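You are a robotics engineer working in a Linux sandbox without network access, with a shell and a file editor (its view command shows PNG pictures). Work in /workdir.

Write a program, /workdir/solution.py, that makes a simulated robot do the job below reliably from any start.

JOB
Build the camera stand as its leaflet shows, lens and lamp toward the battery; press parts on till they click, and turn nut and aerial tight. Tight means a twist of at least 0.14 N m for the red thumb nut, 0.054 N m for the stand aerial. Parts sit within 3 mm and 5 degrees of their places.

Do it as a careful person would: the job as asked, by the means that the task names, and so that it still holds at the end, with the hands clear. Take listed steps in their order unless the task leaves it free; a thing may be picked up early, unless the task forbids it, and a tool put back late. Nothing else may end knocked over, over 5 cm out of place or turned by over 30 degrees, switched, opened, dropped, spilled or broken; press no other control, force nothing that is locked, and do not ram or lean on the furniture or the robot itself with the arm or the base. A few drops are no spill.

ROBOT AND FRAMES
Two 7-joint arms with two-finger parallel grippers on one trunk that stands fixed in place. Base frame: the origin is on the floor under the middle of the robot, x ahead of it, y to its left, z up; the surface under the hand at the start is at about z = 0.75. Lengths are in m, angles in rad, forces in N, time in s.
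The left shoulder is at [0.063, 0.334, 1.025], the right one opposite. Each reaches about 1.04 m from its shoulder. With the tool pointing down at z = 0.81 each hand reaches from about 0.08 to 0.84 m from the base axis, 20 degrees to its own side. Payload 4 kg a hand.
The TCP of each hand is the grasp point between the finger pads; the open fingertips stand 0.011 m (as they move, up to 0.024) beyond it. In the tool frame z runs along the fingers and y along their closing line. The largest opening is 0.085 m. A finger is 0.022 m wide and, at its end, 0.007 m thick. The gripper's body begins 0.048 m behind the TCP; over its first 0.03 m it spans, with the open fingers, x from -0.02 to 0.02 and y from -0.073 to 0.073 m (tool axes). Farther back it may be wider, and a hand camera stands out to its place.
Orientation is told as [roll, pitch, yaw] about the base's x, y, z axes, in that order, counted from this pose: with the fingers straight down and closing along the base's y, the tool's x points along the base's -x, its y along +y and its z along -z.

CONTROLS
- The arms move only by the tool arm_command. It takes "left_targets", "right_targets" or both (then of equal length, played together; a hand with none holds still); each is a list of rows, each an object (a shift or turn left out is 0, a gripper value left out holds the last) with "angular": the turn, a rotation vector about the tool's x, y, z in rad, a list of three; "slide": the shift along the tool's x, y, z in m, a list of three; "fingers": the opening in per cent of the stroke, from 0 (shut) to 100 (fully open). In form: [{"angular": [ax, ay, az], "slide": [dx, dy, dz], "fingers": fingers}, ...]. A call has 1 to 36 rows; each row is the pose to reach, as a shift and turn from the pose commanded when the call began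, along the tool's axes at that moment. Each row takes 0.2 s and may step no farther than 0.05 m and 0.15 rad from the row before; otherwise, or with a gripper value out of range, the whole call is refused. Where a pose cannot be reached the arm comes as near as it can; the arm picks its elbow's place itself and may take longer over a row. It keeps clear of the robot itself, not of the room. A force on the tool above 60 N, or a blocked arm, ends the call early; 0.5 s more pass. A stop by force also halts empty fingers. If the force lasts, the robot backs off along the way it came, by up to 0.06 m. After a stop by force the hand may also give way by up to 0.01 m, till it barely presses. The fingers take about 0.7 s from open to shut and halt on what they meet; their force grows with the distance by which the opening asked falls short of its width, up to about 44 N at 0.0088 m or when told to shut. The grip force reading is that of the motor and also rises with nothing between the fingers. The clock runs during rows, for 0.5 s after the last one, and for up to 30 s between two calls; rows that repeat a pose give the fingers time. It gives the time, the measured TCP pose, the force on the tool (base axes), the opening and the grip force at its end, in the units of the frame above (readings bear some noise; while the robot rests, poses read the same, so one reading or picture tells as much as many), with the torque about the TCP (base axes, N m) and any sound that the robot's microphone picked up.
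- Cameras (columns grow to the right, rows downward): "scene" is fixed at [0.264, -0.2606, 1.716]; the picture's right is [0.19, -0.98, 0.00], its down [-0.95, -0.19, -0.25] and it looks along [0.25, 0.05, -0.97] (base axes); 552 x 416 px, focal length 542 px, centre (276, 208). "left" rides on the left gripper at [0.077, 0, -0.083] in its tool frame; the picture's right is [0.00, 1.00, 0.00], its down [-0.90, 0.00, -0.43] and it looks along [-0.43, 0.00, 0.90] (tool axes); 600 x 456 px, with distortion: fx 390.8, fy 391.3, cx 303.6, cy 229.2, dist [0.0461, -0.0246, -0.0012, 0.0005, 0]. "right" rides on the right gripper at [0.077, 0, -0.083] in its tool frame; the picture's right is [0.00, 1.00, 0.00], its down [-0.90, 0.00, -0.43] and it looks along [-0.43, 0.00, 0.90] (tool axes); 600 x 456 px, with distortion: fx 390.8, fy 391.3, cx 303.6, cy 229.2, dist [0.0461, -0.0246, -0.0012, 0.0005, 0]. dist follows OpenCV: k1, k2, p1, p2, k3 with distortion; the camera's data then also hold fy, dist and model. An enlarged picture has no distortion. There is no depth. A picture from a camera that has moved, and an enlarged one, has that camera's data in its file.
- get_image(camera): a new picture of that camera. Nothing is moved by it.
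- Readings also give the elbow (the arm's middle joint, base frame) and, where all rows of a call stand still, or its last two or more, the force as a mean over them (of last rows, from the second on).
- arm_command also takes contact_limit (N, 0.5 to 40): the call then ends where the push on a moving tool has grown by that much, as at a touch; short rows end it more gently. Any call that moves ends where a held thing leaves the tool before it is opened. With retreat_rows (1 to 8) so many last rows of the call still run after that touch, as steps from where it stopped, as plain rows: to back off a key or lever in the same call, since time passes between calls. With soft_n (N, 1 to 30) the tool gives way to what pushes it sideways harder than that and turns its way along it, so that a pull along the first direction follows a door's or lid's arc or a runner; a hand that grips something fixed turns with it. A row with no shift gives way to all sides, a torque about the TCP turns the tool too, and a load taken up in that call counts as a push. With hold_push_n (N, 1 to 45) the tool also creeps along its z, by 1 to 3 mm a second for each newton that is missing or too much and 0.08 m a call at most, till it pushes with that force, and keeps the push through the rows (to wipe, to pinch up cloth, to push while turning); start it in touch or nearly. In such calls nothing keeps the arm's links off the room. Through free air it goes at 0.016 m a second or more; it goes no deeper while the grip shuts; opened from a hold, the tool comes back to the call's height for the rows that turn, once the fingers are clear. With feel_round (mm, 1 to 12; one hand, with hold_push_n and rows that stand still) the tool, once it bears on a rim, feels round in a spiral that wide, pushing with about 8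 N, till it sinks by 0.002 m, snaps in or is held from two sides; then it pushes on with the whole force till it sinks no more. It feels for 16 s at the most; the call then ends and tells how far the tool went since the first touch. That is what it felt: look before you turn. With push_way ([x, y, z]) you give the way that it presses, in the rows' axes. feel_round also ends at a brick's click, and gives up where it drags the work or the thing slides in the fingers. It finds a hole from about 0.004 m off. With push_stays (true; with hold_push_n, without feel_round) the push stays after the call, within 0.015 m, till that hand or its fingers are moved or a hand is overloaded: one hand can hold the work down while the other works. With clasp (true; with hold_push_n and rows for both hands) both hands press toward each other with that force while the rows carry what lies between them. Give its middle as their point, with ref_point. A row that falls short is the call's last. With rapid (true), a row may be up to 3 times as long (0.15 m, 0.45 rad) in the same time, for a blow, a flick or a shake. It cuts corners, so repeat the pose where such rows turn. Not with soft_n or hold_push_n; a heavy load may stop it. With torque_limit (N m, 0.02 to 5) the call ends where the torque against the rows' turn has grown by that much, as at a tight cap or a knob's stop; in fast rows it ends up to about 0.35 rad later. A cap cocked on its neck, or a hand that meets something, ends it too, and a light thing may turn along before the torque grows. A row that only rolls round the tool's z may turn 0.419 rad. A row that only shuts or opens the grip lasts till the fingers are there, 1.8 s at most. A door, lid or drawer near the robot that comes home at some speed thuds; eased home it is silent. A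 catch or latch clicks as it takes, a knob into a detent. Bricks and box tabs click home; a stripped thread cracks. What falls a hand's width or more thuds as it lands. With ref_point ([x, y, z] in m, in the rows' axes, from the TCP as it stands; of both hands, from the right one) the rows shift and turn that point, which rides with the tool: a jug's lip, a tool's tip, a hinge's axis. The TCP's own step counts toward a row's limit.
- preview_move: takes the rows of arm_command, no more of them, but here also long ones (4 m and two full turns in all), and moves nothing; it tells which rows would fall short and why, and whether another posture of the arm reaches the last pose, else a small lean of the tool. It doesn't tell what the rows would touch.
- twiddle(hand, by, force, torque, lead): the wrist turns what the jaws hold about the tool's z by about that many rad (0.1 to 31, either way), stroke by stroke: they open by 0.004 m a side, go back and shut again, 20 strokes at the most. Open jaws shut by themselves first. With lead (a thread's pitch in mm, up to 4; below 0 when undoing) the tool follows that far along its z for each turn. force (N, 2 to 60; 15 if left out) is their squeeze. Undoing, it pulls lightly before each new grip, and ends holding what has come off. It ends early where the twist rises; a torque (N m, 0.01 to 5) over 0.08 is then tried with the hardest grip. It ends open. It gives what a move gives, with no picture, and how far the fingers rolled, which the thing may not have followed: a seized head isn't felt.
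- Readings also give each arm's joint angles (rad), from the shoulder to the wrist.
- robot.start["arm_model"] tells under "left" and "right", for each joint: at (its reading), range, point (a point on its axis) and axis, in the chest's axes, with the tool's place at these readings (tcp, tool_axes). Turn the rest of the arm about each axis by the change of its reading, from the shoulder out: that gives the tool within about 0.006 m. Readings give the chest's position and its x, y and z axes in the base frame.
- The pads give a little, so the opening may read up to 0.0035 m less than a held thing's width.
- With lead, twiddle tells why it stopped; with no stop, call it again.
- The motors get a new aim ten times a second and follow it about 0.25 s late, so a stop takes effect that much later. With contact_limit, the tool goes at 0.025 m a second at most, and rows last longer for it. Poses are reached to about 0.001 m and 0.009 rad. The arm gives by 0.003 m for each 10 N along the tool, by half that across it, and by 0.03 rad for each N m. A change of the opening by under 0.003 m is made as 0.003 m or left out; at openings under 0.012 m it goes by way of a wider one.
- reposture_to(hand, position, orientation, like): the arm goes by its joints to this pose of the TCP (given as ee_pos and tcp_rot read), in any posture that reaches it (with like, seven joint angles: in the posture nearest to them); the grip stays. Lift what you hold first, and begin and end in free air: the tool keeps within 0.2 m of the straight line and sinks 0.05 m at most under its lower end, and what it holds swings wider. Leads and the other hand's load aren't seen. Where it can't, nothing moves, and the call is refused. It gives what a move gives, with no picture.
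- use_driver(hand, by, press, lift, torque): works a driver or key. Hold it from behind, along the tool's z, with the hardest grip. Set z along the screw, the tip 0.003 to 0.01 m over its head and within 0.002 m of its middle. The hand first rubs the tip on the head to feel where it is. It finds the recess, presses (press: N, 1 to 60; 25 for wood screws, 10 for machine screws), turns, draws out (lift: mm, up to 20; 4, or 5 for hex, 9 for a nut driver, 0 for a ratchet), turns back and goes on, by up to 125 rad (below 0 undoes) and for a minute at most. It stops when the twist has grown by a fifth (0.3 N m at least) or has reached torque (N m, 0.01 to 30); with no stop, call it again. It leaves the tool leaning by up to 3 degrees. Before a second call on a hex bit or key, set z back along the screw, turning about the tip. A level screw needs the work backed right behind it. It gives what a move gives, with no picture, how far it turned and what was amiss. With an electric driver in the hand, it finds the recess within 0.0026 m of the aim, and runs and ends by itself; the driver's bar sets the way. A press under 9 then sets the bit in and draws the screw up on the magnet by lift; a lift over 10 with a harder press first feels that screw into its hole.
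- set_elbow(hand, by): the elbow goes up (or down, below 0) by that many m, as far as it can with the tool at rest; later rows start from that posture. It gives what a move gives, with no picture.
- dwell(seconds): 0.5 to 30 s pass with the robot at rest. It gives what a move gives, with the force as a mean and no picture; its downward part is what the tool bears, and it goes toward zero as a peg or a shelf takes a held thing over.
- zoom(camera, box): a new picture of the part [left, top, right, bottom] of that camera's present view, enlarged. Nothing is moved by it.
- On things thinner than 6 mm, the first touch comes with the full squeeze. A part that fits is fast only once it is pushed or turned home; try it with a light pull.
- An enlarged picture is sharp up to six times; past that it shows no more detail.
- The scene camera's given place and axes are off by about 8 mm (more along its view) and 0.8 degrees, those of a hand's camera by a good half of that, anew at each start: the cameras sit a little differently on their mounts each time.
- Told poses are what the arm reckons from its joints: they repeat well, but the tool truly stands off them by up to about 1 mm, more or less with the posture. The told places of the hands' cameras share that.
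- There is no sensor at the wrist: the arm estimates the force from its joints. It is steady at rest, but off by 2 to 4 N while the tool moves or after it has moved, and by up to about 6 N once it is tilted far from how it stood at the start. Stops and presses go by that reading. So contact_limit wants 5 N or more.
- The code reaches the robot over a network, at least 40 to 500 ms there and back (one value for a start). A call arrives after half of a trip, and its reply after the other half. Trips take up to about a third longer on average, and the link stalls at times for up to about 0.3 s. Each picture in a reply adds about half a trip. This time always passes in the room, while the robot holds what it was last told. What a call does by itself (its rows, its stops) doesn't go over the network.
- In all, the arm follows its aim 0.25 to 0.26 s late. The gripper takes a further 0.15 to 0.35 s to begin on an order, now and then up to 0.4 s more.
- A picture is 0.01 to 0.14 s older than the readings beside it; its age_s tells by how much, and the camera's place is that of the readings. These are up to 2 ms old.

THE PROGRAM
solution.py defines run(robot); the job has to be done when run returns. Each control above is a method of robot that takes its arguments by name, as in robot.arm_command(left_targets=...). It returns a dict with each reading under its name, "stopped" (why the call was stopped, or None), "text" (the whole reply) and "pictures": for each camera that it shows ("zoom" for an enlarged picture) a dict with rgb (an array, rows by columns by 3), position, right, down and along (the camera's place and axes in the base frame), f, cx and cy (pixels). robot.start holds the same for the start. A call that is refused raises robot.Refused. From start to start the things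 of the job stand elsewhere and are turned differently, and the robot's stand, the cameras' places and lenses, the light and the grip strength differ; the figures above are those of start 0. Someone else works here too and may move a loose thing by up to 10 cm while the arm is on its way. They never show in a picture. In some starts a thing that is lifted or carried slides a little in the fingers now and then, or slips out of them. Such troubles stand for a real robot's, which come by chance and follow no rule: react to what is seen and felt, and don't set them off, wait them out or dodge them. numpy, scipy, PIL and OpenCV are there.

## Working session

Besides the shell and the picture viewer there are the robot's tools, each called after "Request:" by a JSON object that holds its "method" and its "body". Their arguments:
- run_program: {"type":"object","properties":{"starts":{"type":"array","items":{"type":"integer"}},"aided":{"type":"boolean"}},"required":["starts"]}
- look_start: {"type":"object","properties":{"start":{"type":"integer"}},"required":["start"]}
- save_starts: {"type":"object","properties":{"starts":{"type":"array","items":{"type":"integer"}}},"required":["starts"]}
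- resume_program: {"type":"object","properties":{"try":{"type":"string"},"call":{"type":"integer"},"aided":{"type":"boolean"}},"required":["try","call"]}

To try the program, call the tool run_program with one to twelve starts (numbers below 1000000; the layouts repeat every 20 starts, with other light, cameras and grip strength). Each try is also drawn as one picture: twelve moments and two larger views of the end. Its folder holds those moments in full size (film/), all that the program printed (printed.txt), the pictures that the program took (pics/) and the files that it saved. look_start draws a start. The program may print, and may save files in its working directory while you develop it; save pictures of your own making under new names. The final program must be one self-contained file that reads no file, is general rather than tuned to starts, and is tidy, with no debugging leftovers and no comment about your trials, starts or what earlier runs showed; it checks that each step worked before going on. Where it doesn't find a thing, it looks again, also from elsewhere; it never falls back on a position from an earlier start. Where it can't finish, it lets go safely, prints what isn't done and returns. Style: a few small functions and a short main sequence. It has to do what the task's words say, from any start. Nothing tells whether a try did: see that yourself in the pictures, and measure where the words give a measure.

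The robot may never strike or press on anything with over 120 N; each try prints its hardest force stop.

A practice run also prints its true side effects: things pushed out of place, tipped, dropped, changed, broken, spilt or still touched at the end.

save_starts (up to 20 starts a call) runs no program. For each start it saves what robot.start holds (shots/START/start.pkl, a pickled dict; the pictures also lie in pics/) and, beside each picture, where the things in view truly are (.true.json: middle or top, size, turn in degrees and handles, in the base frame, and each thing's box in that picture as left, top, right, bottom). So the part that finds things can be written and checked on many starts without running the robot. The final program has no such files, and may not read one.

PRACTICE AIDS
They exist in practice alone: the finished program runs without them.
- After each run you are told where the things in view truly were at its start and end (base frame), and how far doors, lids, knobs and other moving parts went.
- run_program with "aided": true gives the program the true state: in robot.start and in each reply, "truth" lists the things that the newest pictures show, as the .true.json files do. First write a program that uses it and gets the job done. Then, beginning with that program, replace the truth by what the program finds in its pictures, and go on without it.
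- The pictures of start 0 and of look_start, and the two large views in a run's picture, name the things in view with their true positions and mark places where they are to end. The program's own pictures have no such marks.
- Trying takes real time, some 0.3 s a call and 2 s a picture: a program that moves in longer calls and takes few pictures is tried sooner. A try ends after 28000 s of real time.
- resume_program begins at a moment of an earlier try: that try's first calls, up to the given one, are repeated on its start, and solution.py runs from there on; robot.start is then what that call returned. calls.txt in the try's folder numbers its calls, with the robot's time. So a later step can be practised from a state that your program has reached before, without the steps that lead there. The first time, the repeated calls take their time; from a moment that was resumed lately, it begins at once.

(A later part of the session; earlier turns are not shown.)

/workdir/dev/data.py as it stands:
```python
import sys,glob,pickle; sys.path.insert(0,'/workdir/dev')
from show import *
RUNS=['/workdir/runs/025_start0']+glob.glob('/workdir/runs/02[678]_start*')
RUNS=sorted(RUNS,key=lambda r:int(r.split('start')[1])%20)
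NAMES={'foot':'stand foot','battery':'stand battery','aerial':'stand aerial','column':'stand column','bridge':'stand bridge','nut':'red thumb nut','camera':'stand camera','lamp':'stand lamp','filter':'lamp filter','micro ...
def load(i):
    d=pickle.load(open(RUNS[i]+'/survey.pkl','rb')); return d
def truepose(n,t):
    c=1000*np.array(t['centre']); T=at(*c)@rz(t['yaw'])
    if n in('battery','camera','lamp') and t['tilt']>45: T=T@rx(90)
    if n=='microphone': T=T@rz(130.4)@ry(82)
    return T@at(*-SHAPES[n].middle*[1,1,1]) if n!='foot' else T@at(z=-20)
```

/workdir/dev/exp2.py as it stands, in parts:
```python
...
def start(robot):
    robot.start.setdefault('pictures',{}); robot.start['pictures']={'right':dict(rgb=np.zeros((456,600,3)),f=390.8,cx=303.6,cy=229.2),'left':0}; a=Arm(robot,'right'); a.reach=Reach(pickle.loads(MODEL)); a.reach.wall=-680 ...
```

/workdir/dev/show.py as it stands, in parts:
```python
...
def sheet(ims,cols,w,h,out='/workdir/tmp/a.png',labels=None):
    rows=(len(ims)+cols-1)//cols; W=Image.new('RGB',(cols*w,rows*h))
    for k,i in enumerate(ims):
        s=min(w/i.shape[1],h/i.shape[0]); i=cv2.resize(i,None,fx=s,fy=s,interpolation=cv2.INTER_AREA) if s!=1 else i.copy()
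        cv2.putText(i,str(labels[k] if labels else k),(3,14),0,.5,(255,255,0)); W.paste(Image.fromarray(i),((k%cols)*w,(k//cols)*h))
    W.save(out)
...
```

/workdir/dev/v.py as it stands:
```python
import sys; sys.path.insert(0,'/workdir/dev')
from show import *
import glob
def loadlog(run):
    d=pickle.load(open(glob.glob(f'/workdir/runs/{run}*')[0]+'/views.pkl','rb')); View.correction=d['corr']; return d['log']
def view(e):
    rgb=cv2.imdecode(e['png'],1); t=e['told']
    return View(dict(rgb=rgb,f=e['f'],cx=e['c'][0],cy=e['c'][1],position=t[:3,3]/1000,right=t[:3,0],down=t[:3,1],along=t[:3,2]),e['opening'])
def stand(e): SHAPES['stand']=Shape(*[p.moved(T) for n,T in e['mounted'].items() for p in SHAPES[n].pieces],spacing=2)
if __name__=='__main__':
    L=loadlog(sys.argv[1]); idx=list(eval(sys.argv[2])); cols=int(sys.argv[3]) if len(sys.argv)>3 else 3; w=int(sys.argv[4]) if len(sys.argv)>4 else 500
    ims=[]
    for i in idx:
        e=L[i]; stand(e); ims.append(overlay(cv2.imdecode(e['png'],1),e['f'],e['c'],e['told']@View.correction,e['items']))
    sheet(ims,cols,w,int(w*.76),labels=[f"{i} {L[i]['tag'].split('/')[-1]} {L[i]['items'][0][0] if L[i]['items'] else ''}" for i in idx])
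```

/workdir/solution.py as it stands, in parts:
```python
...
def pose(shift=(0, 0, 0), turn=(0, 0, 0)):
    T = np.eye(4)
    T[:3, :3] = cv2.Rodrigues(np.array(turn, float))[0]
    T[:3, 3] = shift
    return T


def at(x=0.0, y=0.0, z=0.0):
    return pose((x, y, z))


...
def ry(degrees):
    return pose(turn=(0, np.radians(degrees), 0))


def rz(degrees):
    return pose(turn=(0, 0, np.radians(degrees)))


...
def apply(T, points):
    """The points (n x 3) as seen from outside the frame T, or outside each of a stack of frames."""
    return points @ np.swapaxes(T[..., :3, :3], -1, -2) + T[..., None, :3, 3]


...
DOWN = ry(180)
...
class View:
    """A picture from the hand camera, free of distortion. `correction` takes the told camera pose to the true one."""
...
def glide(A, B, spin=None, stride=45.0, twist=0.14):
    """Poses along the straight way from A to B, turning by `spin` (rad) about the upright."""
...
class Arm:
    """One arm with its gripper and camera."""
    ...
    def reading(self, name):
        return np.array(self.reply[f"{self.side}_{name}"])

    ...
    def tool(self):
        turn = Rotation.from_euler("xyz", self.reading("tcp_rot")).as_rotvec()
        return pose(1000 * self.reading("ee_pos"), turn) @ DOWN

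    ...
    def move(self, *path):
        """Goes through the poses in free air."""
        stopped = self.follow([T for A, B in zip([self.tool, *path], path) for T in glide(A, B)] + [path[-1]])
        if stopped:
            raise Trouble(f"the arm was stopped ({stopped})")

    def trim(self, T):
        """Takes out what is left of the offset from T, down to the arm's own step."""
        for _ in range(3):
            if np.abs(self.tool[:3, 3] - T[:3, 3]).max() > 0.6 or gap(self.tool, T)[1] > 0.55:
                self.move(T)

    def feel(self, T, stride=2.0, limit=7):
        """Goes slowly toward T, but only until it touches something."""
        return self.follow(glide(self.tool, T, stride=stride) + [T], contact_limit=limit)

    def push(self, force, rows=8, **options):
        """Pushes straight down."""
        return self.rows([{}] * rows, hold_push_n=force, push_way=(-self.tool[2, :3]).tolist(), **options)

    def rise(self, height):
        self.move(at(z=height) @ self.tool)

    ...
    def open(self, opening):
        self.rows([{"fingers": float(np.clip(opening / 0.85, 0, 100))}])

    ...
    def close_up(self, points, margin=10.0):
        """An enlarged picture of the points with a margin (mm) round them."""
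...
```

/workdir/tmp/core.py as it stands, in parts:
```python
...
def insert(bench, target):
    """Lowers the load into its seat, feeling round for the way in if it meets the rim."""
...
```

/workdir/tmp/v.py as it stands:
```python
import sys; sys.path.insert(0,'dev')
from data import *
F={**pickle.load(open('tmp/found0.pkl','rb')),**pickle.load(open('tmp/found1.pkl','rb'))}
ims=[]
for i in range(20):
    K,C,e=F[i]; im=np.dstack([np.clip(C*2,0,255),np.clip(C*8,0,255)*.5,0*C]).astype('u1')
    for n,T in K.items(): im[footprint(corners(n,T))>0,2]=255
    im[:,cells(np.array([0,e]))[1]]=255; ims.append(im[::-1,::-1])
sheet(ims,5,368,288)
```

Request:
{"method": "resume_program", "body": {"try": "031_start0", "call": 232, "aided": true}}

```text
start 0: the program ran to its end; ended at 743 s after 35 calls; force stops 0; side effects: none; picture: runs/033_start0/film.png
truly, at the start (base frame, m): stand foot middle [0.495, -0.308, 0.77], turned -96.0 degrees; stand bridge middle [0.641, -0.268, 0.759], turned -68.0 degrees; lamp filter middle [0.615, -0.075, 0.781], turned 0.0 degrees; stand battery middle [0.359, -0.415, 0.758], turned -142.0 degrees; stand aerial middle [0.555, -0.075, 0.791], turned -90.0 degrees; stand column middle [0.678, -0.412, 0.805], turned -85.0 degrees; red thumb nut middle [0.593, -0.142, 0.757], turned -15.0 degrees; stand camera middle [0.397, -0.103, 0.768], turned -34.0 degrees; stand lamp middle [0.541, -0.476, 0.766], turned -97.0 degrees; plug-in microphone middle [0.497, -0.174, 0.758], turned -171.0 degrees; thumb nut middle [0.46, 0.05, 0.757], turned -90.0 degrees; pack cover middle [0.48, 0.2, 0.754], turned -90.0 degrees; contact board middle [0.605, 0.05, 0.754], turned 0.0 degrees; pack base middle [0.565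, 0.2, 0.8], turned -90.0 degrees; battery cell middle [0.69, 0.119, 0.786], turned -90.0 degrees; battery cell middle [0.69, 0.152, 0.786], turned -90.0 degrees
truly, at the end (base frame, m): stand foot middle [0.494, -0.308, 0.77], turned -97.0 degrees; stand bridge middle [0.514, -0.31, 0.865], turned 83.0 degrees; lamp filter middle [0.615, -0.075, 0.781], turned 0.0 degrees; stand battery middle [0.459, -0.303, 0.794], turned -97.0 degrees; stand aerial middle [0.452, -0.361, 0.808], turned -177.0 degrees; stand column middle [0.514, -0.31, 0.825], turned -7.0 degrees; red thumb nut middle [0.514, -0.31, 0.872], turned -53.0 degrees; stand camera middle [0.519, -0.252, 0.888], turned -97.0 degrees; stand lamp middle [0.541, -0.476, 0.766], turned -97.0 degrees; plug-in microphone middle [0.497, -0.174, 0.758], turned -171.0 degrees; camera stand leaflet middle [0.811, -0.345, 0.883], turned -88.0 degrees; thumb nut middle [0.46, 0.05, 0.757], turned -90.0 degrees; contact board middle [0.605, 0.05, 0.754], turned 0.0 degrees; cell spacer middle [0.605, 0.35, 0.755], turned 0.0 degrees; pack cover middle [0.48, 0.2, 0.754], turned -90.0 degrees; battery cell middle [0.69, 0.119, 0.786], turned -90.0 degrees
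ne {'stand camera': array([ 518., -252.,  889.]), 'stand bridge': array([ 514., -310.,  865.]), 'red thumb nut': array([ 514., -310.,  872.])}
t: 729.7
left_ee_pos: [0.3792, 0.42, 1.0998]
left_tcp_rot: [0.002, 0.0, 0.002]
left_ft_force: [-0.9, -0.6, -0.1]
left_mean force: [-0.85, -0.55, -0.14]
left_torque: [0.0, 0.01, 0.03]
left_gripper_width: 0.0853
left_finger_force: 0.1
left_joint angles: [-1.299, 0.681, -1.88, 1.613, 0.653, 1.73, 2.599]
left_elbow: [0.117, 0.5838, 1.3559]
right_ee_pos: [0.5205, -0.2521, 0.9092]
right_tcp_rot: [0.0, 0.003, 3.026]
right_ft_force: [1.2, 3.0, 8.7]
right_mean force: [0.93, 2.98, 10.16]
right_torque: [-0.28, 0.0, 0.21]
right_gripper_width: 0.0421
right_finger_force: 43.3
right_joint angles: [0.155, 0.508, -0.014, 1.649, 0.009, 0.981, -0.286]
right_elbow: [0.2631, -0.3041, 1.393]
right joints allow a turn about the tool's z of: [3.665, -4.363]
chest position: [-0.0, 0.0002, 1.0251]
chest axes: [[1.0, 0.0, 0.0001], [0.0, 1.0, -0.0001], [-0.0001, 0.0001, 1.0]]
push16 [ 520.6 -252.   909.1] [-0.4  2.7 15.7] 42.1 None None {'stand camera': array([ 518., -252.,  889.]), 'stand bridge': array([ 514., -310.,  865.]), 'red thumb nut': array([ 514., -310.,  872.])}
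push22 [ 520.9 -251.8  908.9] [-2.   2.7 22.6] 42.1 None None {'stand camera': array([ 518., -252.,  888.]), 'stand bridge': array([ 514., -310.,  865.]), 'red thumb nut': array([ 514., -310.,  872.])}
push28 [ 521.1 -251.5  908.5] [-3.4  3.2 27.6] 42.1 None None {'stand camera': array([ 518., -252.,  888.]), 'stand bridge': array([ 514., -310.,  865.]), 'red thumb nut': array([ 514., -310.,  872.])}
push34 [ 521.3 -251.4  908.1] [-4.8  3.8 33. ] 42.1 None None {'stand camera': array([ 519., -251.,  888.]), 'stand bridge': array([ 514., -310.,  865.]), 'red thumb nut': array([ 514., -310.,  872.])}
open [ 521.3 -251.6  908. ] [-0.2  2.2 -0.2] 60.1 None None {'stand camera': array([ 519., -252.,  888.]), 'stand bridge': array([ 514., -310.,  865.]), 'red thumb nut': array([ 514., -310.,  872.])}
up [ 519.4 -254.2  948.8] [ 0.7  0.6 -1.3] 60.1 None None {'stand camera': array([ 519., -252.,  888.]), 'stand bridge': array([ 514., -310.,  865.]), 'red thumb nut': array([ 514., -310.,  872.])}
[{'name': 'stand bridge', 'centre': [0.514, -0.31, 0.865], 'size': [0.164, 0.03, 0.019], 'yaw': 83.0, 'tilt': 1, 'foot_top_z': [0.853, 0.876]}, {'name': 'stand camera', 'centre': [0.519, -0.252, 0.888], 'size': [0.042, 0.037, 0.048], 'yaw': -97.0, 'tilt': 1, 'foot_top_z': [0.863, 0.912]}]
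```

```bash
cd /workdir && head -16 runs/033_start0/printed.txt | cut -c1-420
```

```text
start [ 520.3 -252.4  933.2] [-0.4  0.6 -0.6] 42.1 None None {'stand camera': array([ 518., -252.,  913.]), 'stand bridge': array([ 514., -310.,  865.]), 'red thumb nut': array([ 514., -310.,  872.])}
[{'name': 'stand bridge', 'centre': [0.514, -0.31, 0.865], 'size': [0.164, 0.03, 0.019], 'yaw': 83.0, 'tilt': 0, 'foot_top_z': [0.855, 0.874]}, {'name': 'stand camera', 'centre': [0.518, -0.252, 0.913], 'size': [0.042, 0.037, 0.048], 'yaw': -97.0, 'tilt': 0, 'foot_top_z': [0.889, 0.937]}]
-11 [ 519.6 -252.6  922.3] [-0.2  1.5 -1.2] 42.1 None None {'stand camera': array([ 517., -252.,  902.]), 'stand bridge': array([ 514., -310.,  865.]), 'red thumb nut': array([ 514., -310.,  872.])}
-18 [ 520.7 -252.4  915. ] [ 0.   1.  -1.7] 42.1 None None {'stand camera': array([ 518., -252.,  894.]), 'stand bridge': array([ 514., -310.,  865.]), 'red thumb nut': array([ 514., -310.,  872.])}
-21 [ 519.8 -252.2  911.9] [-0.7  0.3 -1.7] 42.1 None None {'stand camera': array([ 517., -252.,  891.]), 'stand bridge': array([ 514., -310.,  865.]), 'red thumb nut': array([ 514., -310.,  872.])}
-23 [ 520.3 -252.   910.4] [ 0.9  1.7 -0.4] 42.1 None None {'stand camera': array([ 518., -252.,  890.]), 'stand bridge': array([ 514., -310.,  865.]), 'red thumb nut': array([ 514., -310.,  872.])}
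-24 [ 520.6 -252.1  909.4] [-0.2  1.1 -0.7] 42.1 None None {'stand camera': array([ 518., -252.,  889.]), 'stand bridge': array([ 514., -310.,  865.]), 'red thumb nut': array([ 514., -310.,  872.])}
-25 [ 520.7 -252.   909.2] [-0.2  1.5  1.3] 42.1 None None {'stand camera': array([ 518., -252.,  889.]), 'stand bridge': array([ 514., -310.,  865.]), 'red thumb nut': array([ 514., -310.,  872.])}
-26 [ 520.6 -252.   909.2] [0.1 2.8 5.2] 42.1 None None {'stand camera': array([ 518., -252.,  889.]), 'stand bridge': array([ 514., -310.,  865.]), 'red thumb nut': array([ 514., -310.,  872.])}
-27 [ 520.8 -252.   909.1] [-0.8  2.7 10.9] 42.1 None None {'stand camera': array([ 518., -252.,  889.]), 'stand bridge': array([ 514., -310.,  865.]), 'red thumb nut': array([ 514., -310.,  872.])}
-28 [ 520.8 -251.9  909.1] [-1.   2.9 17.4] 42.1 None None {'stand camera': array([ 518., -252.,  889.]), 'stand bridge': array([ 514., -310.,  865.]), 'red thumb nut': array([ 514., -310.,  872.])}
push10 [ 520.5 -252.1  909.2] [1.2 3.  8.7] 42.1 None None {'stand camera': array([ 518., -252.,  889.]), 'stand bridge': array([ 514., -310.,  865.]), 'red thumb nut': array([ 514., -310.,  872.])}
t: 729.7
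left_ee_pos: [0.3792, 0.42, 1.0998]
left_tcp_rot: [0.002, 0.0, 0.002]
left_ft_force: [-0.9, -0.6, -0.1]
```

```bash
cd /workdir && grep -n "bridge" runs/031_start0/printed.txt | head -14 | cut -c1-200; grep -n "bridge" runs/013_start0/printed.txt | head; ls runs/031_start0/pics | wc -l; ls tmp/*.png | head -50; cat dev/show.py | head -40
```

```text
45:   inspect#34 bridge 1 [0.85, 0.36, 0.36, 0.3] [0.1 0. ] up [-0. -0.  1.]
46:== bridge t367 MOUNT price 1.4 grip 30/48 *0 slant 0 0 [ 640.6 -268.   750. ] -> [ 514.1 -309.6  855. ]
47:   see#35 take/sight bridge [-0.2 -0.  -0. ] [0. 0. 0.] 0.84 true-err [-0.3 -0.2  0.3] 
48:   see#36 insert/check_grip/check_grip bridge [ 0.5 -0.2 -0.3] [-0.  -0.1 -0.1] 0.89 true-err [-1.   0.1 -0.3] apart 0.6
53:   see#40 fasten/remeasure bridge [ 0.1 -0.1  0. ] [-0.  -0.  -0.1] 0.74 true-err [-0.   0.4 -0.7] 
81:   see#56 insert/remeasure bridge [ 0.  -0.1  0. ] [0. 0. 0.] 0.91 true-err [-0.5 -0.2 -0.7] 
147:   foot [0. 0. 0.] -0.0   battery [ 0.  -0.2  0. ] -0.0   aerial [-0.2 -0.3  0. ] -7.7   column [-0.1 -0.1  0. ] -1.2   bridge [ 0.2 -0.1  0. ] 0.1   nut [-0.2 -0.2  0. ] -6.4   camera [ 0.2 -0.3 
64:== bridge 250.2
67:  see bridge [ 0.  -0.1 -0. ] [0.  0.  0.1] 0.75
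70:  see bridge [ 0.2  0.2 -0.4] [ 0.   0.2 -0.1] 0.9
78:  see bridge [-0.2 -0.1 -1.1] [-0.4 -0.7  0.2] 0.85
264
tmp/a.png
tmp/b.png
tmp/c.png
tmp/d.png
tmp/row0.png
tmp/row1.png
tmp/row2.png
tmp/scenes0.png
tmp/scenes12.png
tmp/scenes18.png
tmp/scenes6.png
import sys,pickle; sys.path.insert(0,'/workdir/tmp')
import os; os.system('cd /workdir; cat src/[1-8]*.py > tmp/core.$$; mv tmp/core.$$ tmp/core.py')
from core import *
from PIL import Image
def overlay(rgb,f,c,cam,items,col=(0,255,0)):
    im=np.clip((rgb/255.)**0.7*255*1.1,0,255).astype('u1').copy()
    for n,T in items:
        p,_=SHAPES[n].contour((inv(T)@cam)[:3,3]); s=apply(inv(cam)@T,p); px=c+f*s[:,:2]/s[:,2:]
        for u,v in px:
            if 0<=u<im.shape[1]-1 and 0<=v<im.shape[0]-1: im[int(round(v)),int(round(u))]=col
    return im
def sheet(ims,cols,w,h,out='/workdir/tmp/a.png',labels=None):
    rows=(len(ims)+cols-1)//cols; W=Image.new('RGB',(cols*w,rows*h))
    for k,i in enumerate(ims):
        s=min(w/i.shape[1],h/i.shape[0]); i=cv2.resize(i,None,fx=s,fy=s,interpolation=cv2.INTER_AREA) if s!=1 else i.copy()
        cv2.putText(i,str(labels[k] if labels else k),(3,14),0,.5,(255,255,0)); W.paste(Image.fromarray(i),((k%cols)*w,(k//cols)*h))
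    W.save(out)
if __name__=='__main__':
    L=pickle.load(open(sys.argv[1]+'/views.pkl','rb')); C=pose([2.9862,0.3529,2.5936],np.array([-3.7804,-0.9696,-2.6369])/1000)
    idx=eval(sys.argv[2]) if len(sys.argv)>2 else range(len(L)); idx=list(idx)
    cols=int(sys.argv[3]) if len(sys.argv)>3 else 3; w=int(sys.argv[4]) if len(sys.argv)>4 else 600
    sheet([overlay(L[i][1],L[i][2],L[i][3],L[i][4]@C,[(L[i][0],L[i][5])]) for i in idx],cols,w,int(w*.76),labels=[f'{i} {L[i][0]}' for i in idx])
```

```bash
cd /workdir && cat > tmp/t_cam.py <<'EOF'

np.set_printoptions(precision=1, suppress=True, linewidth=220)
def run(robot):
    robot.start.setdefault("pictures", {})["right"] = None
    arm = Arm(robot, "right")
    def show(tag):
        r = robot.get_image(camera="scene")
        tr = {t['name']: t for t in r.get('truth', [])}
        print(tag, arm.tool[:3, 3], arm.reading('ft_force'), round(arm.opening,1), arm.reply.get('heard'), arm.reply['stopped'], {k: (np.array(tr[k]['centre'])*1000, tr[k]['yaw']) for k in ('stand camera',) if k in tr})
    T0 = arm.tool
    other = at(-13.7, -115.0) @ T0
    for tag, T, spin in (('other', other, 0), ('same180', T0 @ rz(180), np.pi), ('other180', other @ rz(180), 0)):
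        arm.rise(15)
        if spin:
            arm.move(*glide(arm.tool, at(z=15) @ T, spin))
        arm.move(at(z=15) @ T); arm.move(T); arm.trim(T)
        robot.get_image(camera="right")
        arm.move(at(z=-11) @ T); arm.trim(at(z=-11) @ T)
        arm.feel(at(z=-30) @ T); show(tag)
        for f in (10, 16, 22, 28, 34):
            arm.push(f)
            show('push%d' % f)
            if arm.clicked: break
        if arm.clicked: break
        arm.move(at(z=10) @ T)
    arm.open(60); show('open')
    arm.rise(60); show('up')
EOF
cat src/[1-5]*.py tmp/t_cam.py > solution.py
```

```text
(no output)
```

Request:
{"method": "resume_program", "body": {"try": "031_start0", "call": 232, "aided": true}}

```text
start 0: the program ran to its end; ended at 743 s after 25 calls; force stops 0; side effects: none; picture: runs/034_start0/film.png
truly, at the start (base frame, m): stand foot middle [0.495, -0.308, 0.77], turned -96.0 degrees; stand bridge middle [0.641, -0.268, 0.759], turned -68.0 degrees; lamp filter middle [0.615, -0.075, 0.781], turned 0.0 degrees; stand battery middle [0.359, -0.415, 0.758], turned -142.0 degrees; stand aerial middle [0.555, -0.075, 0.791], turned -90.0 degrees; stand column middle [0.678, -0.412, 0.805], turned -85.0 degrees; red thumb nut middle [0.593, -0.142, 0.757], turned -15.0 degrees; stand camera middle [0.397, -0.103, 0.768], turned -34.0 degrees; stand lamp middle [0.541, -0.476, 0.766], turned -97.0 degrees; plug-in microphone middle [0.497, -0.174, 0.758], turned -171.0 degrees; thumb nut middle [0.46, 0.05, 0.757], turned -90.0 degrees; pack cover middle [0.48, 0.2, 0.754], turned -90.0 degrees; contact board middle [0.605, 0.05, 0.754], turned 0.0 degrees; pack base middle [0.565, 0.2, 0.8], turned -90.0 degrees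; battery cell middle [0.69, 0.119, 0.786], turned -90.0 degrees; battery cell middle [0.69, 0.152, 0.786], turned -90.0 degrees
truly, at the end (base frame, m): stand foot middle [0.494, -0.308, 0.77], turned -97.0 degrees; stand bridge middle [0.514, -0.31, 0.865], turned 86.0 degrees; lamp filter middle [0.615, -0.075, 0.781], turned 0.0 degrees; stand battery middle [0.459, -0.303, 0.794], turned -97.0 degrees; stand aerial middle [0.452, -0.361, 0.808], turned -176.0 degrees; stand column middle [0.514, -0.31, 0.825], turned -7.0 degrees; red thumb nut middle [0.514, -0.31, 0.872], turned -53.0 degrees; stand camera middle [0.507, -0.368, 0.888], turned -96.0 degrees; stand lamp middle [0.541, -0.476, 0.766], turned -97.0 degrees; plug-in microphone middle [0.497, -0.174, 0.758], turned -171.0 degrees; camera stand leaflet middle [0.811, -0.345, 0.883], turned -88.0 degrees; cell spacer middle [0.605, 0.35, 0.755], turned 0.0 degrees; pack cover middle [0.48, 0.2, 0.754], turned -90.0 degrees; pack base middle [0.565, 0.2, 0.8], turned -90.0 degrees
other [ 506.6 -367.2  910.5] [-0.3  0.9 -0.2] 42.1 None stopped in row 9 (right hand): the force on the tool changed by as much as was asked; the commanded pose now lies on the row's line, as far along as the tool got {'stand camera': (array([ 504., -367.,  890.]), -97.0)}
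push10 [ 507.1 -367.6  910.1] [-3.1  0.9 10.6] 42.1 None None {'stand camera': (array([ 504., -367.,  889.]), -97.0)}
push16 [ 507.4 -367.7  909.8] [-2.7  1.  15.6] 42.1 None None {'stand camera': (array([ 505., -368.,  889.]), -97.0)}
push22 [ 507.8 -367.8  909.4] [-4.9  1.3 23. ] 42.1 None None {'stand camera': (array([ 505., -368.,  889.]), -97.0)}
push28 [ 508.4 -367.8  909.2] [-6.4  0.2 28.4] 42.1 None None {'stand camera': (array([ 506., -368.,  889.]), -97.0)}
push34 [ 509.1 -368.6  908.2] [-6.2 -1.1 34.4] 42.1 snap None {'stand camera': (array([ 506., -368.,  888.]), -96.0)}
open [ 509.4 -368.3  908.6] [ 0.3  0.8 -1.2] 60.1 None None {'stand camera': (array([ 507., -368.,  888.]), -96.0)}
up [ 507.3 -367.5  948.7] [ 0.3  1.4 -1. ] 60.1 None None {'stand camera': (array([ 507., -368.,  888.]), -96.0)}
```

```bash
cd /workdir && python3 - <<'EOF'
import sys; sys.path.insert(0,'dev')
from v import *
L=loadlog('031')
ims=[]
for i in (34,35,36,40):
    im=cv2.imdecode(L[i]['png'],1); print(im.shape)
    ims.append(np.clip((im/255.)**0.7*255*1.1,0,255).astype('u1'))
sheet(ims,2,900,680)
EOF
```

```text
(453, 600, 3)
(453, 600, 3)
(453, 600, 3)
(453, 600, 3)
```

View /workdir/tmp/a.png

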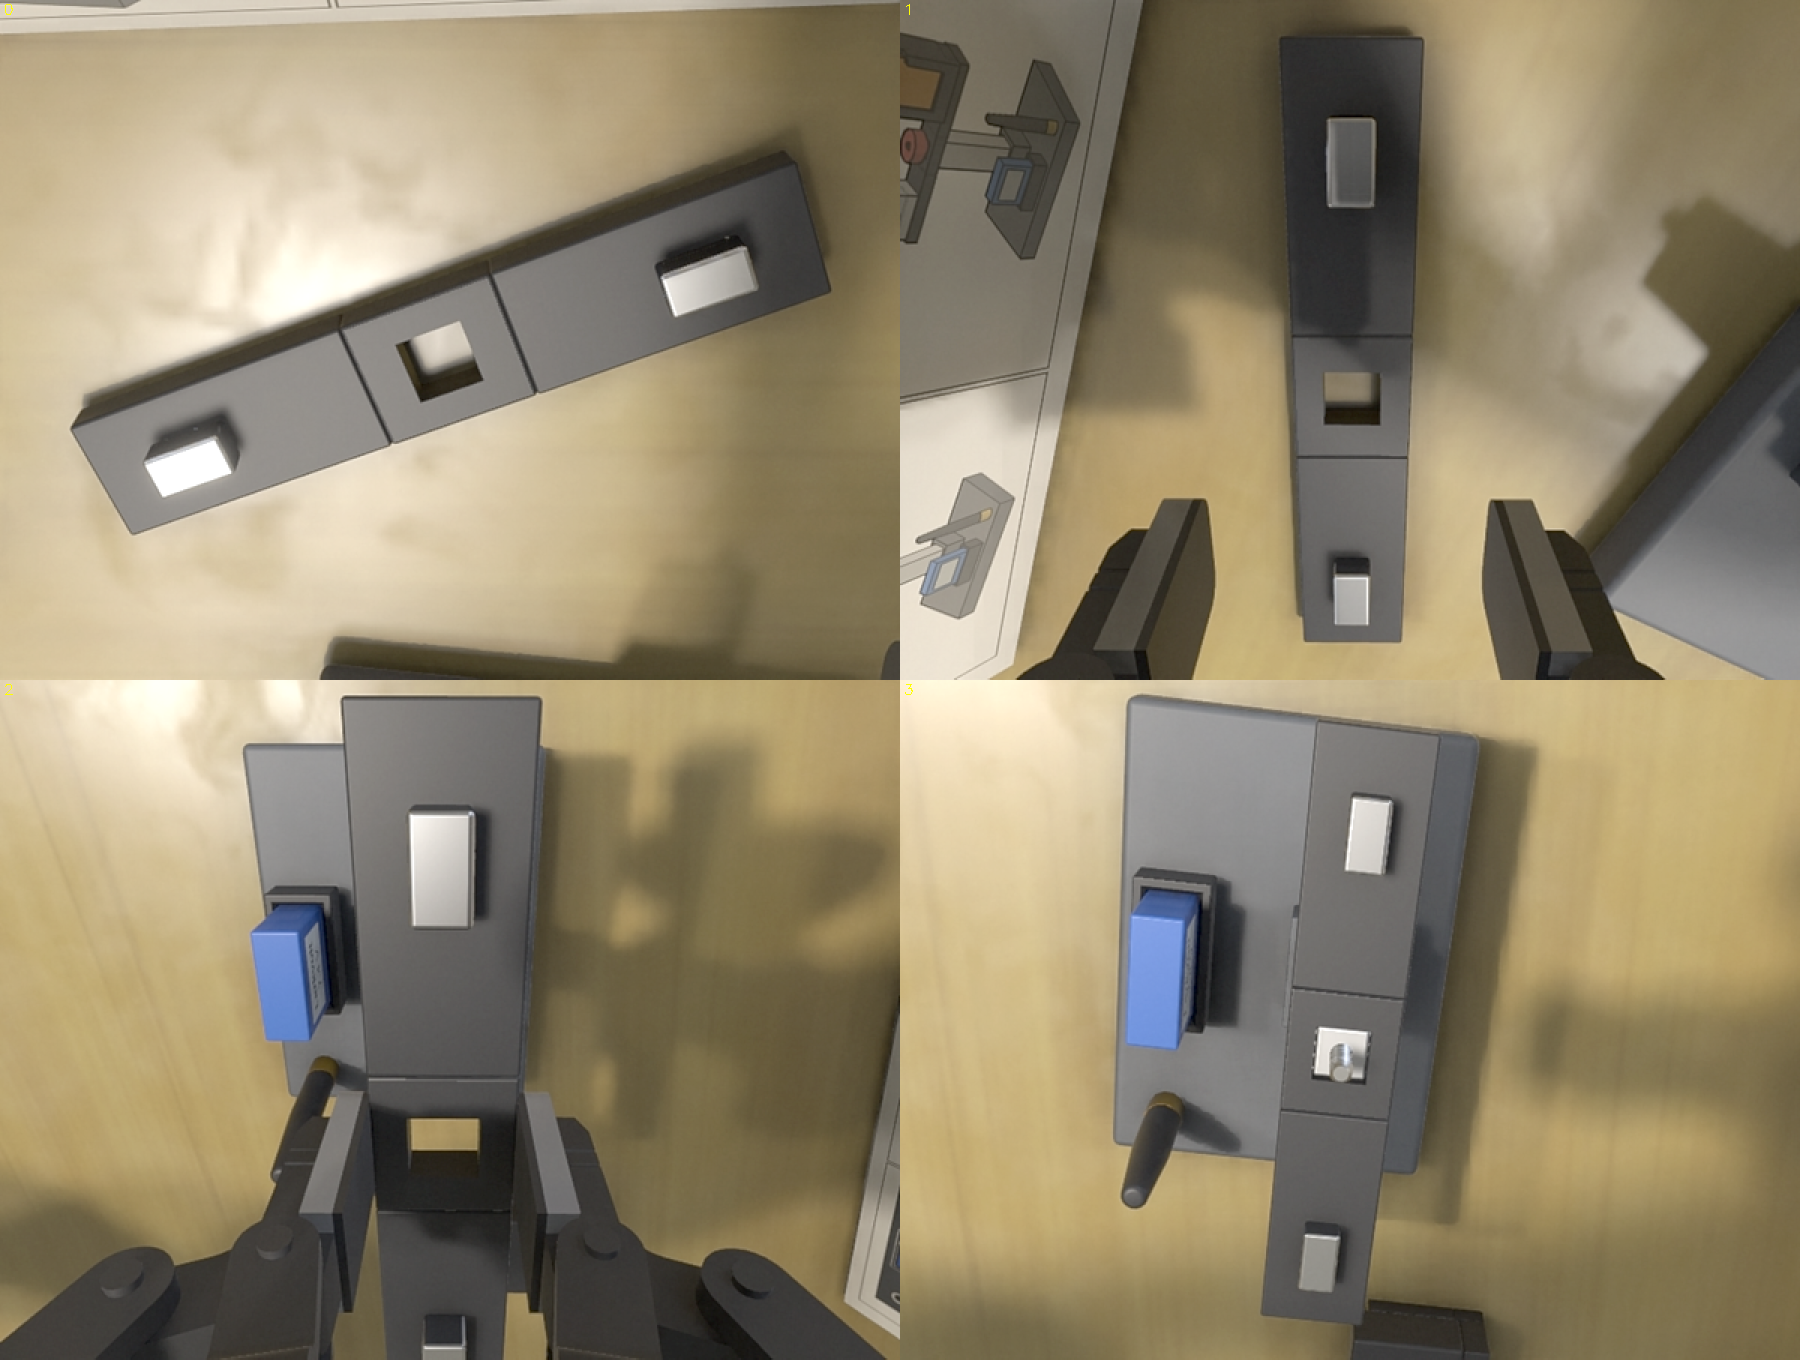

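```bash
cd /workdir && ls shots | head -30; python3 - <<'EOF'
import json,glob
for s in range(20):
    d={}
    for f in glob.glob(f'shots/{s}/pics/*.true.json')+glob.glob(f'shots/{s}/*.true.json'):
        j=json.load(open(f))
        for t in (j if isinstance(j,list) else j.get('things',[])): d[t['name']]=t
    print(s,{k.split()[-1]:d[k].get('yaw') for k in d if k.startswith(('stand','lamp f','red','plug'))})
EOF
```

```text
0
1
10
104
11
12
13
14
15
16
17
18
19
2
20
205
21
22
23
24
25
3
4
40
41
5
6
62
63
7
0 {'foot': -96.0, 'bridge': -68.0, 'filter': 0.0, 'battery': -142.0, 'aerial': -90.0, 'column': -85.0, 'nut': -15.0, 'camera': -34.0, 'lamp': -97.0, 'microphone': -171.0}
1 {'foot': 84.0, 'bridge': -156.0, 'filter': 0.0, 'battery': 55.0, 'aerial': -90.0, 'column': -88.0, 'nut': -53.0, 'camera': 98.0, 'lamp': -8.0, 'microphone': -56.0}
2 {'foot': -177.0, 'bridge': -88.0, 'filter': 0.0, 'battery': 37.0, 'aerial': -90.0, 'column': -74.0, 'nut': -1.0, 'camera': 46.0, 'lamp': -85.0, 'microphone': -39.0}
3 {'foot': -88.0, 'bridge': -178.0, 'filter': 0.0, 'battery': 97.0, 'aerial': -90.0, 'column': -60.0, 'nut': -116.0, 'camera': -73.0, 'lamp': 76.0, 'microphone': -141.0}
4 {'foot': -79.0, 'bridge': -66.0, 'filter': 0.0, 'battery': -75.0, 'aerial': -90.0, 'column': -81.0, 'nut': 38.0, 'camera': -83.0, 'lamp': 30.0, 'microphone': -166.0}
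5 {'foot': -85.0, 'bridge': 4.0, 'filter': 0.0, 'battery': -30.0, 'aerial': -90.0, 'column': -99.0, 'nut': 29.0, 'camera': -126.0, 'lamp': 25.0, 'microphone': -44.0}
6 {'foot': -90.0, 'bridge': 27.0, 'filter': 0.0, 'battery': -44.0, 'aerial': -90.0, 'column': -94.0, 'nut': 131.0, 'camera': 173.0, 'lamp': 93.0, 'microphone': -121.0}
7 {'foot': 96.0, 'bridge': 116.0, 'filter': 0.0, 'battery': -93.0, 'aerial': -90.0, 'column': -62.0, 'nut': 118.0, 'camera': -130.0, 'lamp': 27.0, 'microphone': -72.0}
8 {'foot': 114.0, 'bridge': -168.0, 'filter': 0.0, 'battery': -14.0, 'aerial': -90.0, 'column': -107.0, 'nut': 16.0, 'camera': 158.0, 'lamp': -174.0, 'microphone': 154.0}
9 {'foot': 167.0, 'bridge': 169.0, 'filter': 0.0, 'battery': 171.0, 'aerial': -90.0, 'column': -119.0, 'nut': 9.0, 'camera': 154.0, 'lamp': -124.0, 'microphone': 121.0}
10 {'foot': -87.0, 'bridge': 100.0, 'filter': 0.0, 'battery': -92.0, 'aerial': -90.0, 'column': -122.0, 'nut': 53.0, 'camera': -94.0, 'lamp': -25.0, 'microphone': -17.0}
11 {'foot': 7.0, 'bridge': -89.0, 'filter': 0.0, 'battery': -158.0, 'aerial': -90.0, 'column': -88.0, 'nut': 65.0, 'camera': 128.0, 'lamp': 171.0, 'microphone': 154.0}
12 {'foot': -119.0, 'bridge': 12.0, 'filter': 0.0, 'battery': 123.0, 'aerial': -90.0, 'column': -79.0, 'nut': 103.0, 'camera': 6.0, 'lamp': 53.0, 'microphone': -165.0}
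13 {'foot': -110.0, 'bridge': -70.0, 'filter': 0.0, 'battery': -65.0, 'aerial': -90.0, 'column': -81.0, 'nut': 76.0, 'camera': 38.0, 'lamp': -57.0, 'microphone': -28.0}
14 {'foot': -73.0, 'bridge': -88.0, 'filter': 0.0, 'battery': 75.0, 'aerial': -90.0, 'column': -114.0, 'nut': 162.0, 'camera': 60.0, 'lamp': 12.0, 'microphone': -121.0}
15 {'foot': -94.0, 'bridge': -90.0, 'filter': 0.0, 'battery': 179.0, 'aerial': -90.0, 'column': -79.0, 'nut': 172.0, 'camera': 161.0, 'lamp': 152.0, 'microphone': -87.0}
16 {'foot': 161.0, 'bridge': -73.0, 'filter': 0.0, 'battery': -178.0, 'aerial': -90.0, 'column': -73.0, 'nut': 151.0, 'camera': -12.0, 'lamp': -88.0, 'microphone': -67.0}
17 {'foot': -91.0, 'bridge': -87.0, 'filter': 0.0, 'battery': -104.0, 'aerial': -90.0, 'column': -87.0, 'nut': 64.0, 'camera': -20.0, 'lamp': 71.0, 'microphone': -48.0}
18 {'foot': -112.0, 'bridge': -1.0, 'filter': 0.0, 'battery': 77.0, 'aerial': -90.0, 'column': -56.0, 'nut': 19.0, 'camera': -104.0, 'lamp': 32.0, 'microphone': -69.0}
19 {'foot': 24.0, 'bridge': -114.0, 'filter': 0.0, 'battery': -167.0, 'aerial': -90.0, 'column': -128.0, 'nut': -151.0, 'camera': -86.0, 'lamp': -87.0, 'microphone': 148.0}
```

```bash
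cd /workdir && cat > tmp/t_look.py <<'EOF'

np.set_printoptions(precision=1, suppress=True, linewidth=220)
def run(robot):
    arm = Arm(robot, "right")
    View.correction = pose([2.9862,0.3529,2.5936],np.array([-3.7804,-0.9696,-2.6369])/1000)
    arm.rise(20)
    B = at(641, -268, 750) @ rz(-68)
    k = 0
    def shot(points, m):
        nonlocal k
        v = arm.close_up(points, m); cv2.imwrite('z%02d.png' % k, v.rgb[..., ::-1]); k += 1
    for yaw in (22, 22 + 90, 22 - 90):
        for x in (-58, 0, 58):
            c = apply(B, np.array([[x, 0, 14.]]))[0]
            T = at(*c) @ rz(yaw) @ at(z=95) @ DOWN @ at(x=10)
            arm.move(at(z=60) @ T); arm.move(T)
            shot(apply(B @ at(x), np.array([[-24, -15, 0], [24, -15, 0], [24, 15, 0], [-24, 15, 19.]])), 3)
            arm.rise(60)
    arm.move(at(560, -345, 1000) @ ry(-50) @ DOWN)
    robot.get_image(camera="right")
EOF
cat src/[1-5]*.py tmp/t_look.py > solution.py
```

```text
(no output)
```

Request:
{"method": "run_program", "body": {"starts": [0]}}

```text
start 0: the program ran to its end; ended at 44 s after 40 calls; force stops 0; side effects: none; picture: runs/035_start0/film.png
truly, at the start (base frame, m): stand foot middle [0.495, -0.308, 0.77], turned -96.0 degrees; stand bridge middle [0.641, -0.268, 0.759], turned -68.0 degrees; lamp filter middle [0.615, -0.075, 0.781], turned 0.0 degrees; stand battery middle [0.359, -0.415, 0.758], turned -142.0 degrees; stand aerial middle [0.555, -0.075, 0.791], turned -90.0 degrees; stand column middle [0.678, -0.412, 0.805], turned -85.0 degrees; red thumb nut middle [0.593, -0.142, 0.757], turned -15.0 degrees; stand camera middle [0.397, -0.103, 0.768], turned -34.0 degrees; stand lamp middle [0.541, -0.476, 0.766], turned -97.0 degrees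; plug-in microphone middle [0.497, -0.174, 0.758], turned -171.0 degrees; thumb nut middle [0.46, 0.05, 0.757], turned -90.0 degrees; pack cover middle [0.48, 0.2, 0.754], turned -90.0 degrees; contact board middle [0.605, 0.05, 0.754], turned 0.0 degrees; pack base middle [0.565, 0.2, 0.8], turned -90.0 degrees; battery cell middle [0.69, 0.119, 0.786], turned -90.0 degrees; battery cell middle [0.69, 0.152, 0.786], turned -90.0 degrees
truly, at the end (base frame, m): stand foot middle [0.495, -0.308, 0.77], turned -96.0 degrees; stand bridge middle [0.641, -0.268, 0.759], turned -68.0 degrees; lamp filter middle [0.615, -0.075, 0.781], turned 0.0 degrees; stand battery middle [0.359, -0.415, 0.758], turned -142.0 degrees; stand aerial middle [0.555, -0.075, 0.791], turned -90.0 degrees; stand column middle [0.678, -0.412, 0.805], turned -85.0 degrees; red thumb nut middle [0.593, -0.142, 0.757], turned -15.0 degrees; stand camera middle [0.397, -0.103, 0.768], turned -34.0 degrees; stand lamp middle [0.541, -0.476, 0.766], turned -97.0 degrees; plug-in microphone middle [0.497, -0.174, 0.758], turned -171.0 degrees; camera stand leaflet middle [0.811, -0.345, 0.883], turned -88.0 degrees; thumb nut middle [0.46, 0.05, 0.757], turned -90.0 degrees; pack cover middle [0.48, 0.2, 0.754], turned -90.0 degrees; contact board middle [0.605, 0.05, 0.754], turned 0.0 degrees; pack base middle [0.565, 0.2, 0.8], turned -90.0 degrees; battery cell middle [0.69, 0.119, 0.786], turned -90.0 degrees
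```

```bash
cd /workdir && python3 - <<'EOF'
import sys; sys.path.insert(0,'dev')
from v import *
ims=[np.clip((cv2.imread(f'runs/035_start0/z{k:02d}.png')[...,::-1]/255.)**0.7*255*1.1,0,255).astype('u1') for k in range(9)]
sheet(ims,3,600,454)
EOF
```

```text
(no output)
```

View /workdir/tmp/a.png

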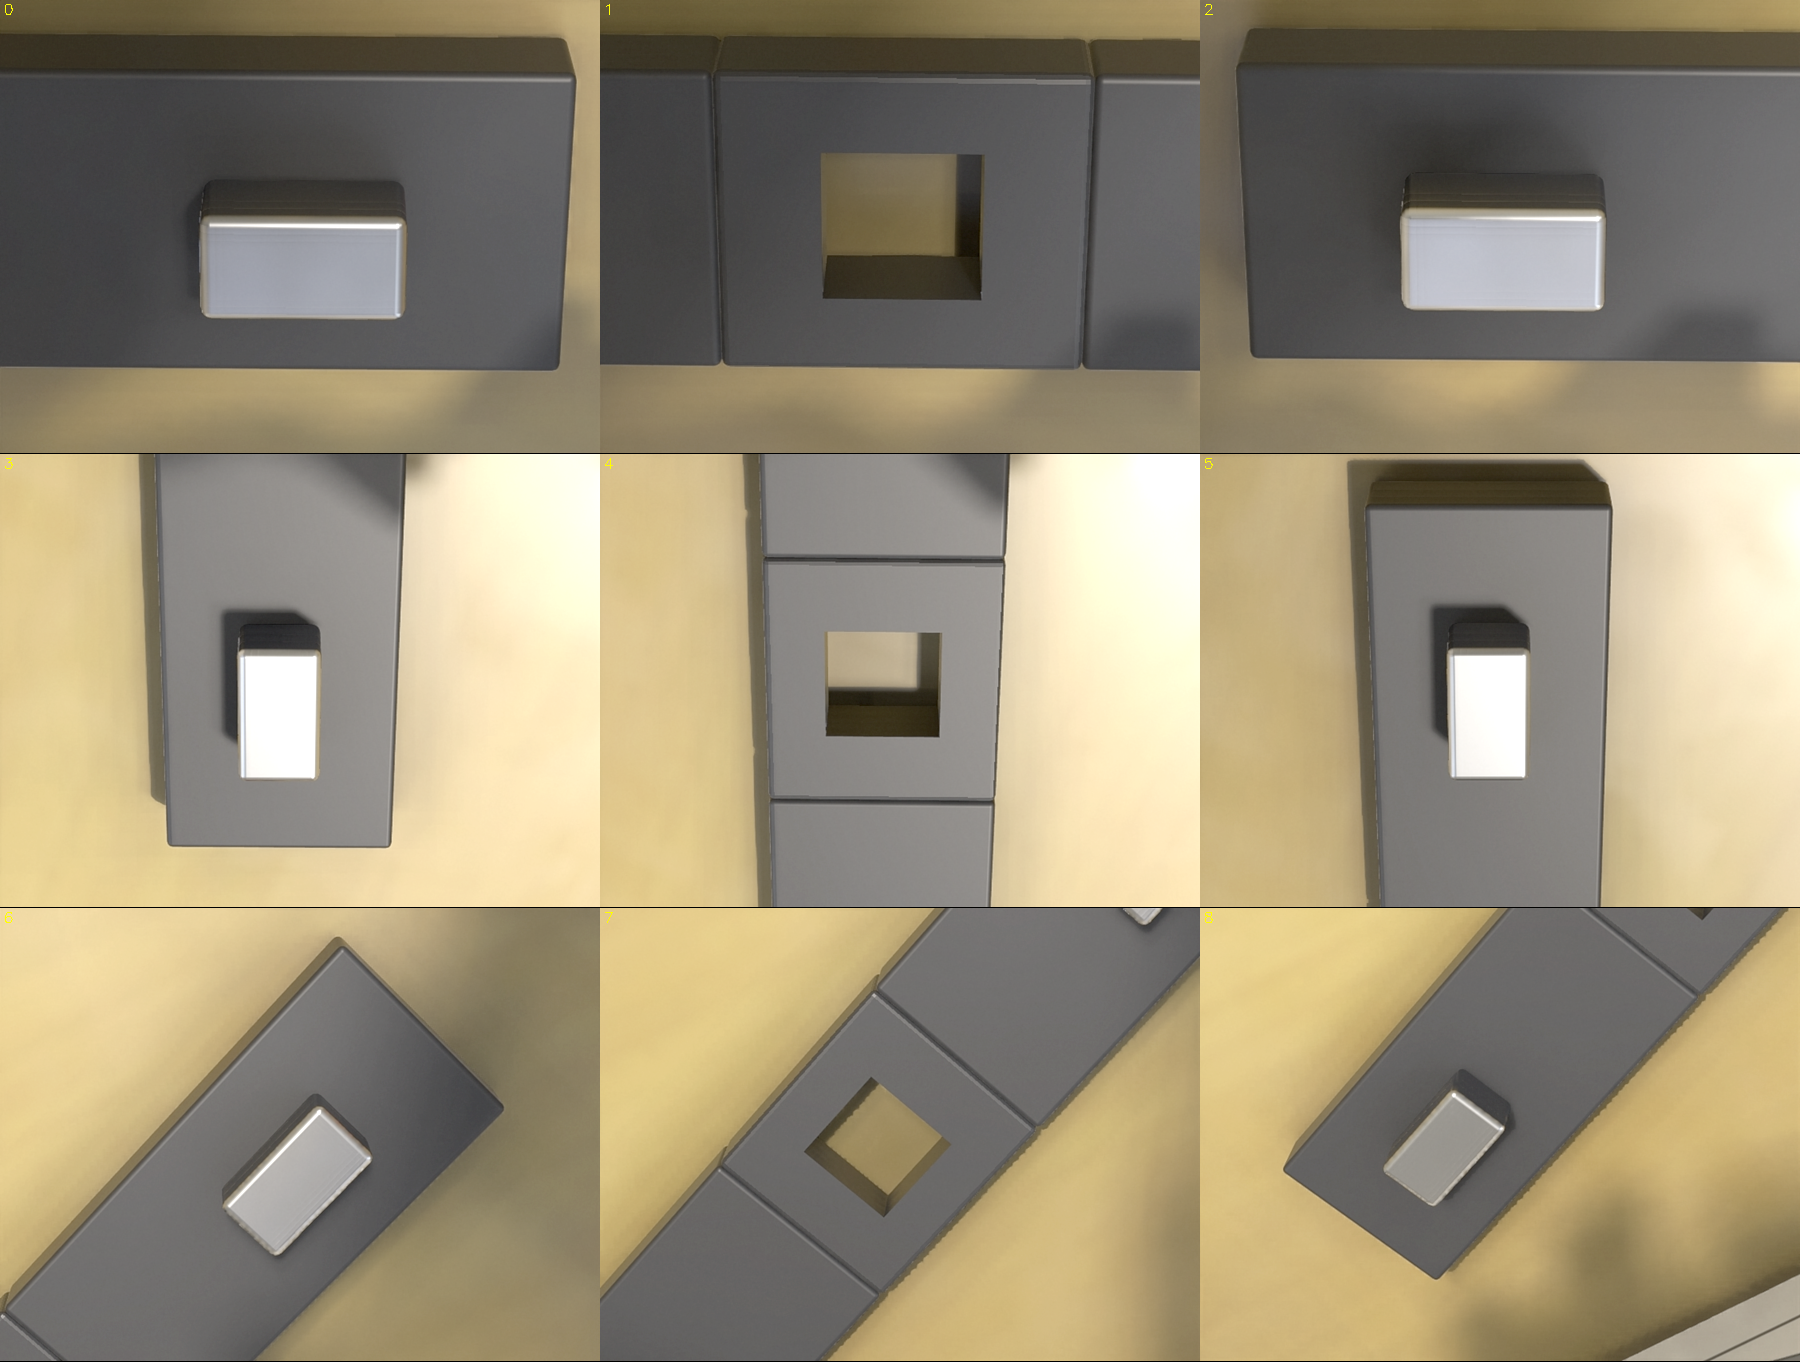

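```bash
cd /workdir && python3 -c "
from PIL import Image
for r in ('034','033'):
    im=Image.open(f'runs/{r}_start0/film.png'); print(im.size)
"; ls runs/034_start0/film
```

```text
(1280, 1000)
(1280, 1000)
00_716s.png
01_728s.png
02_730s.png
03_730s.png
04_732s.png
05_735s.png
06_737s.png
07_740s.png
08_742s.png
09_742s.png
10_743s.png
11_743s.png
```

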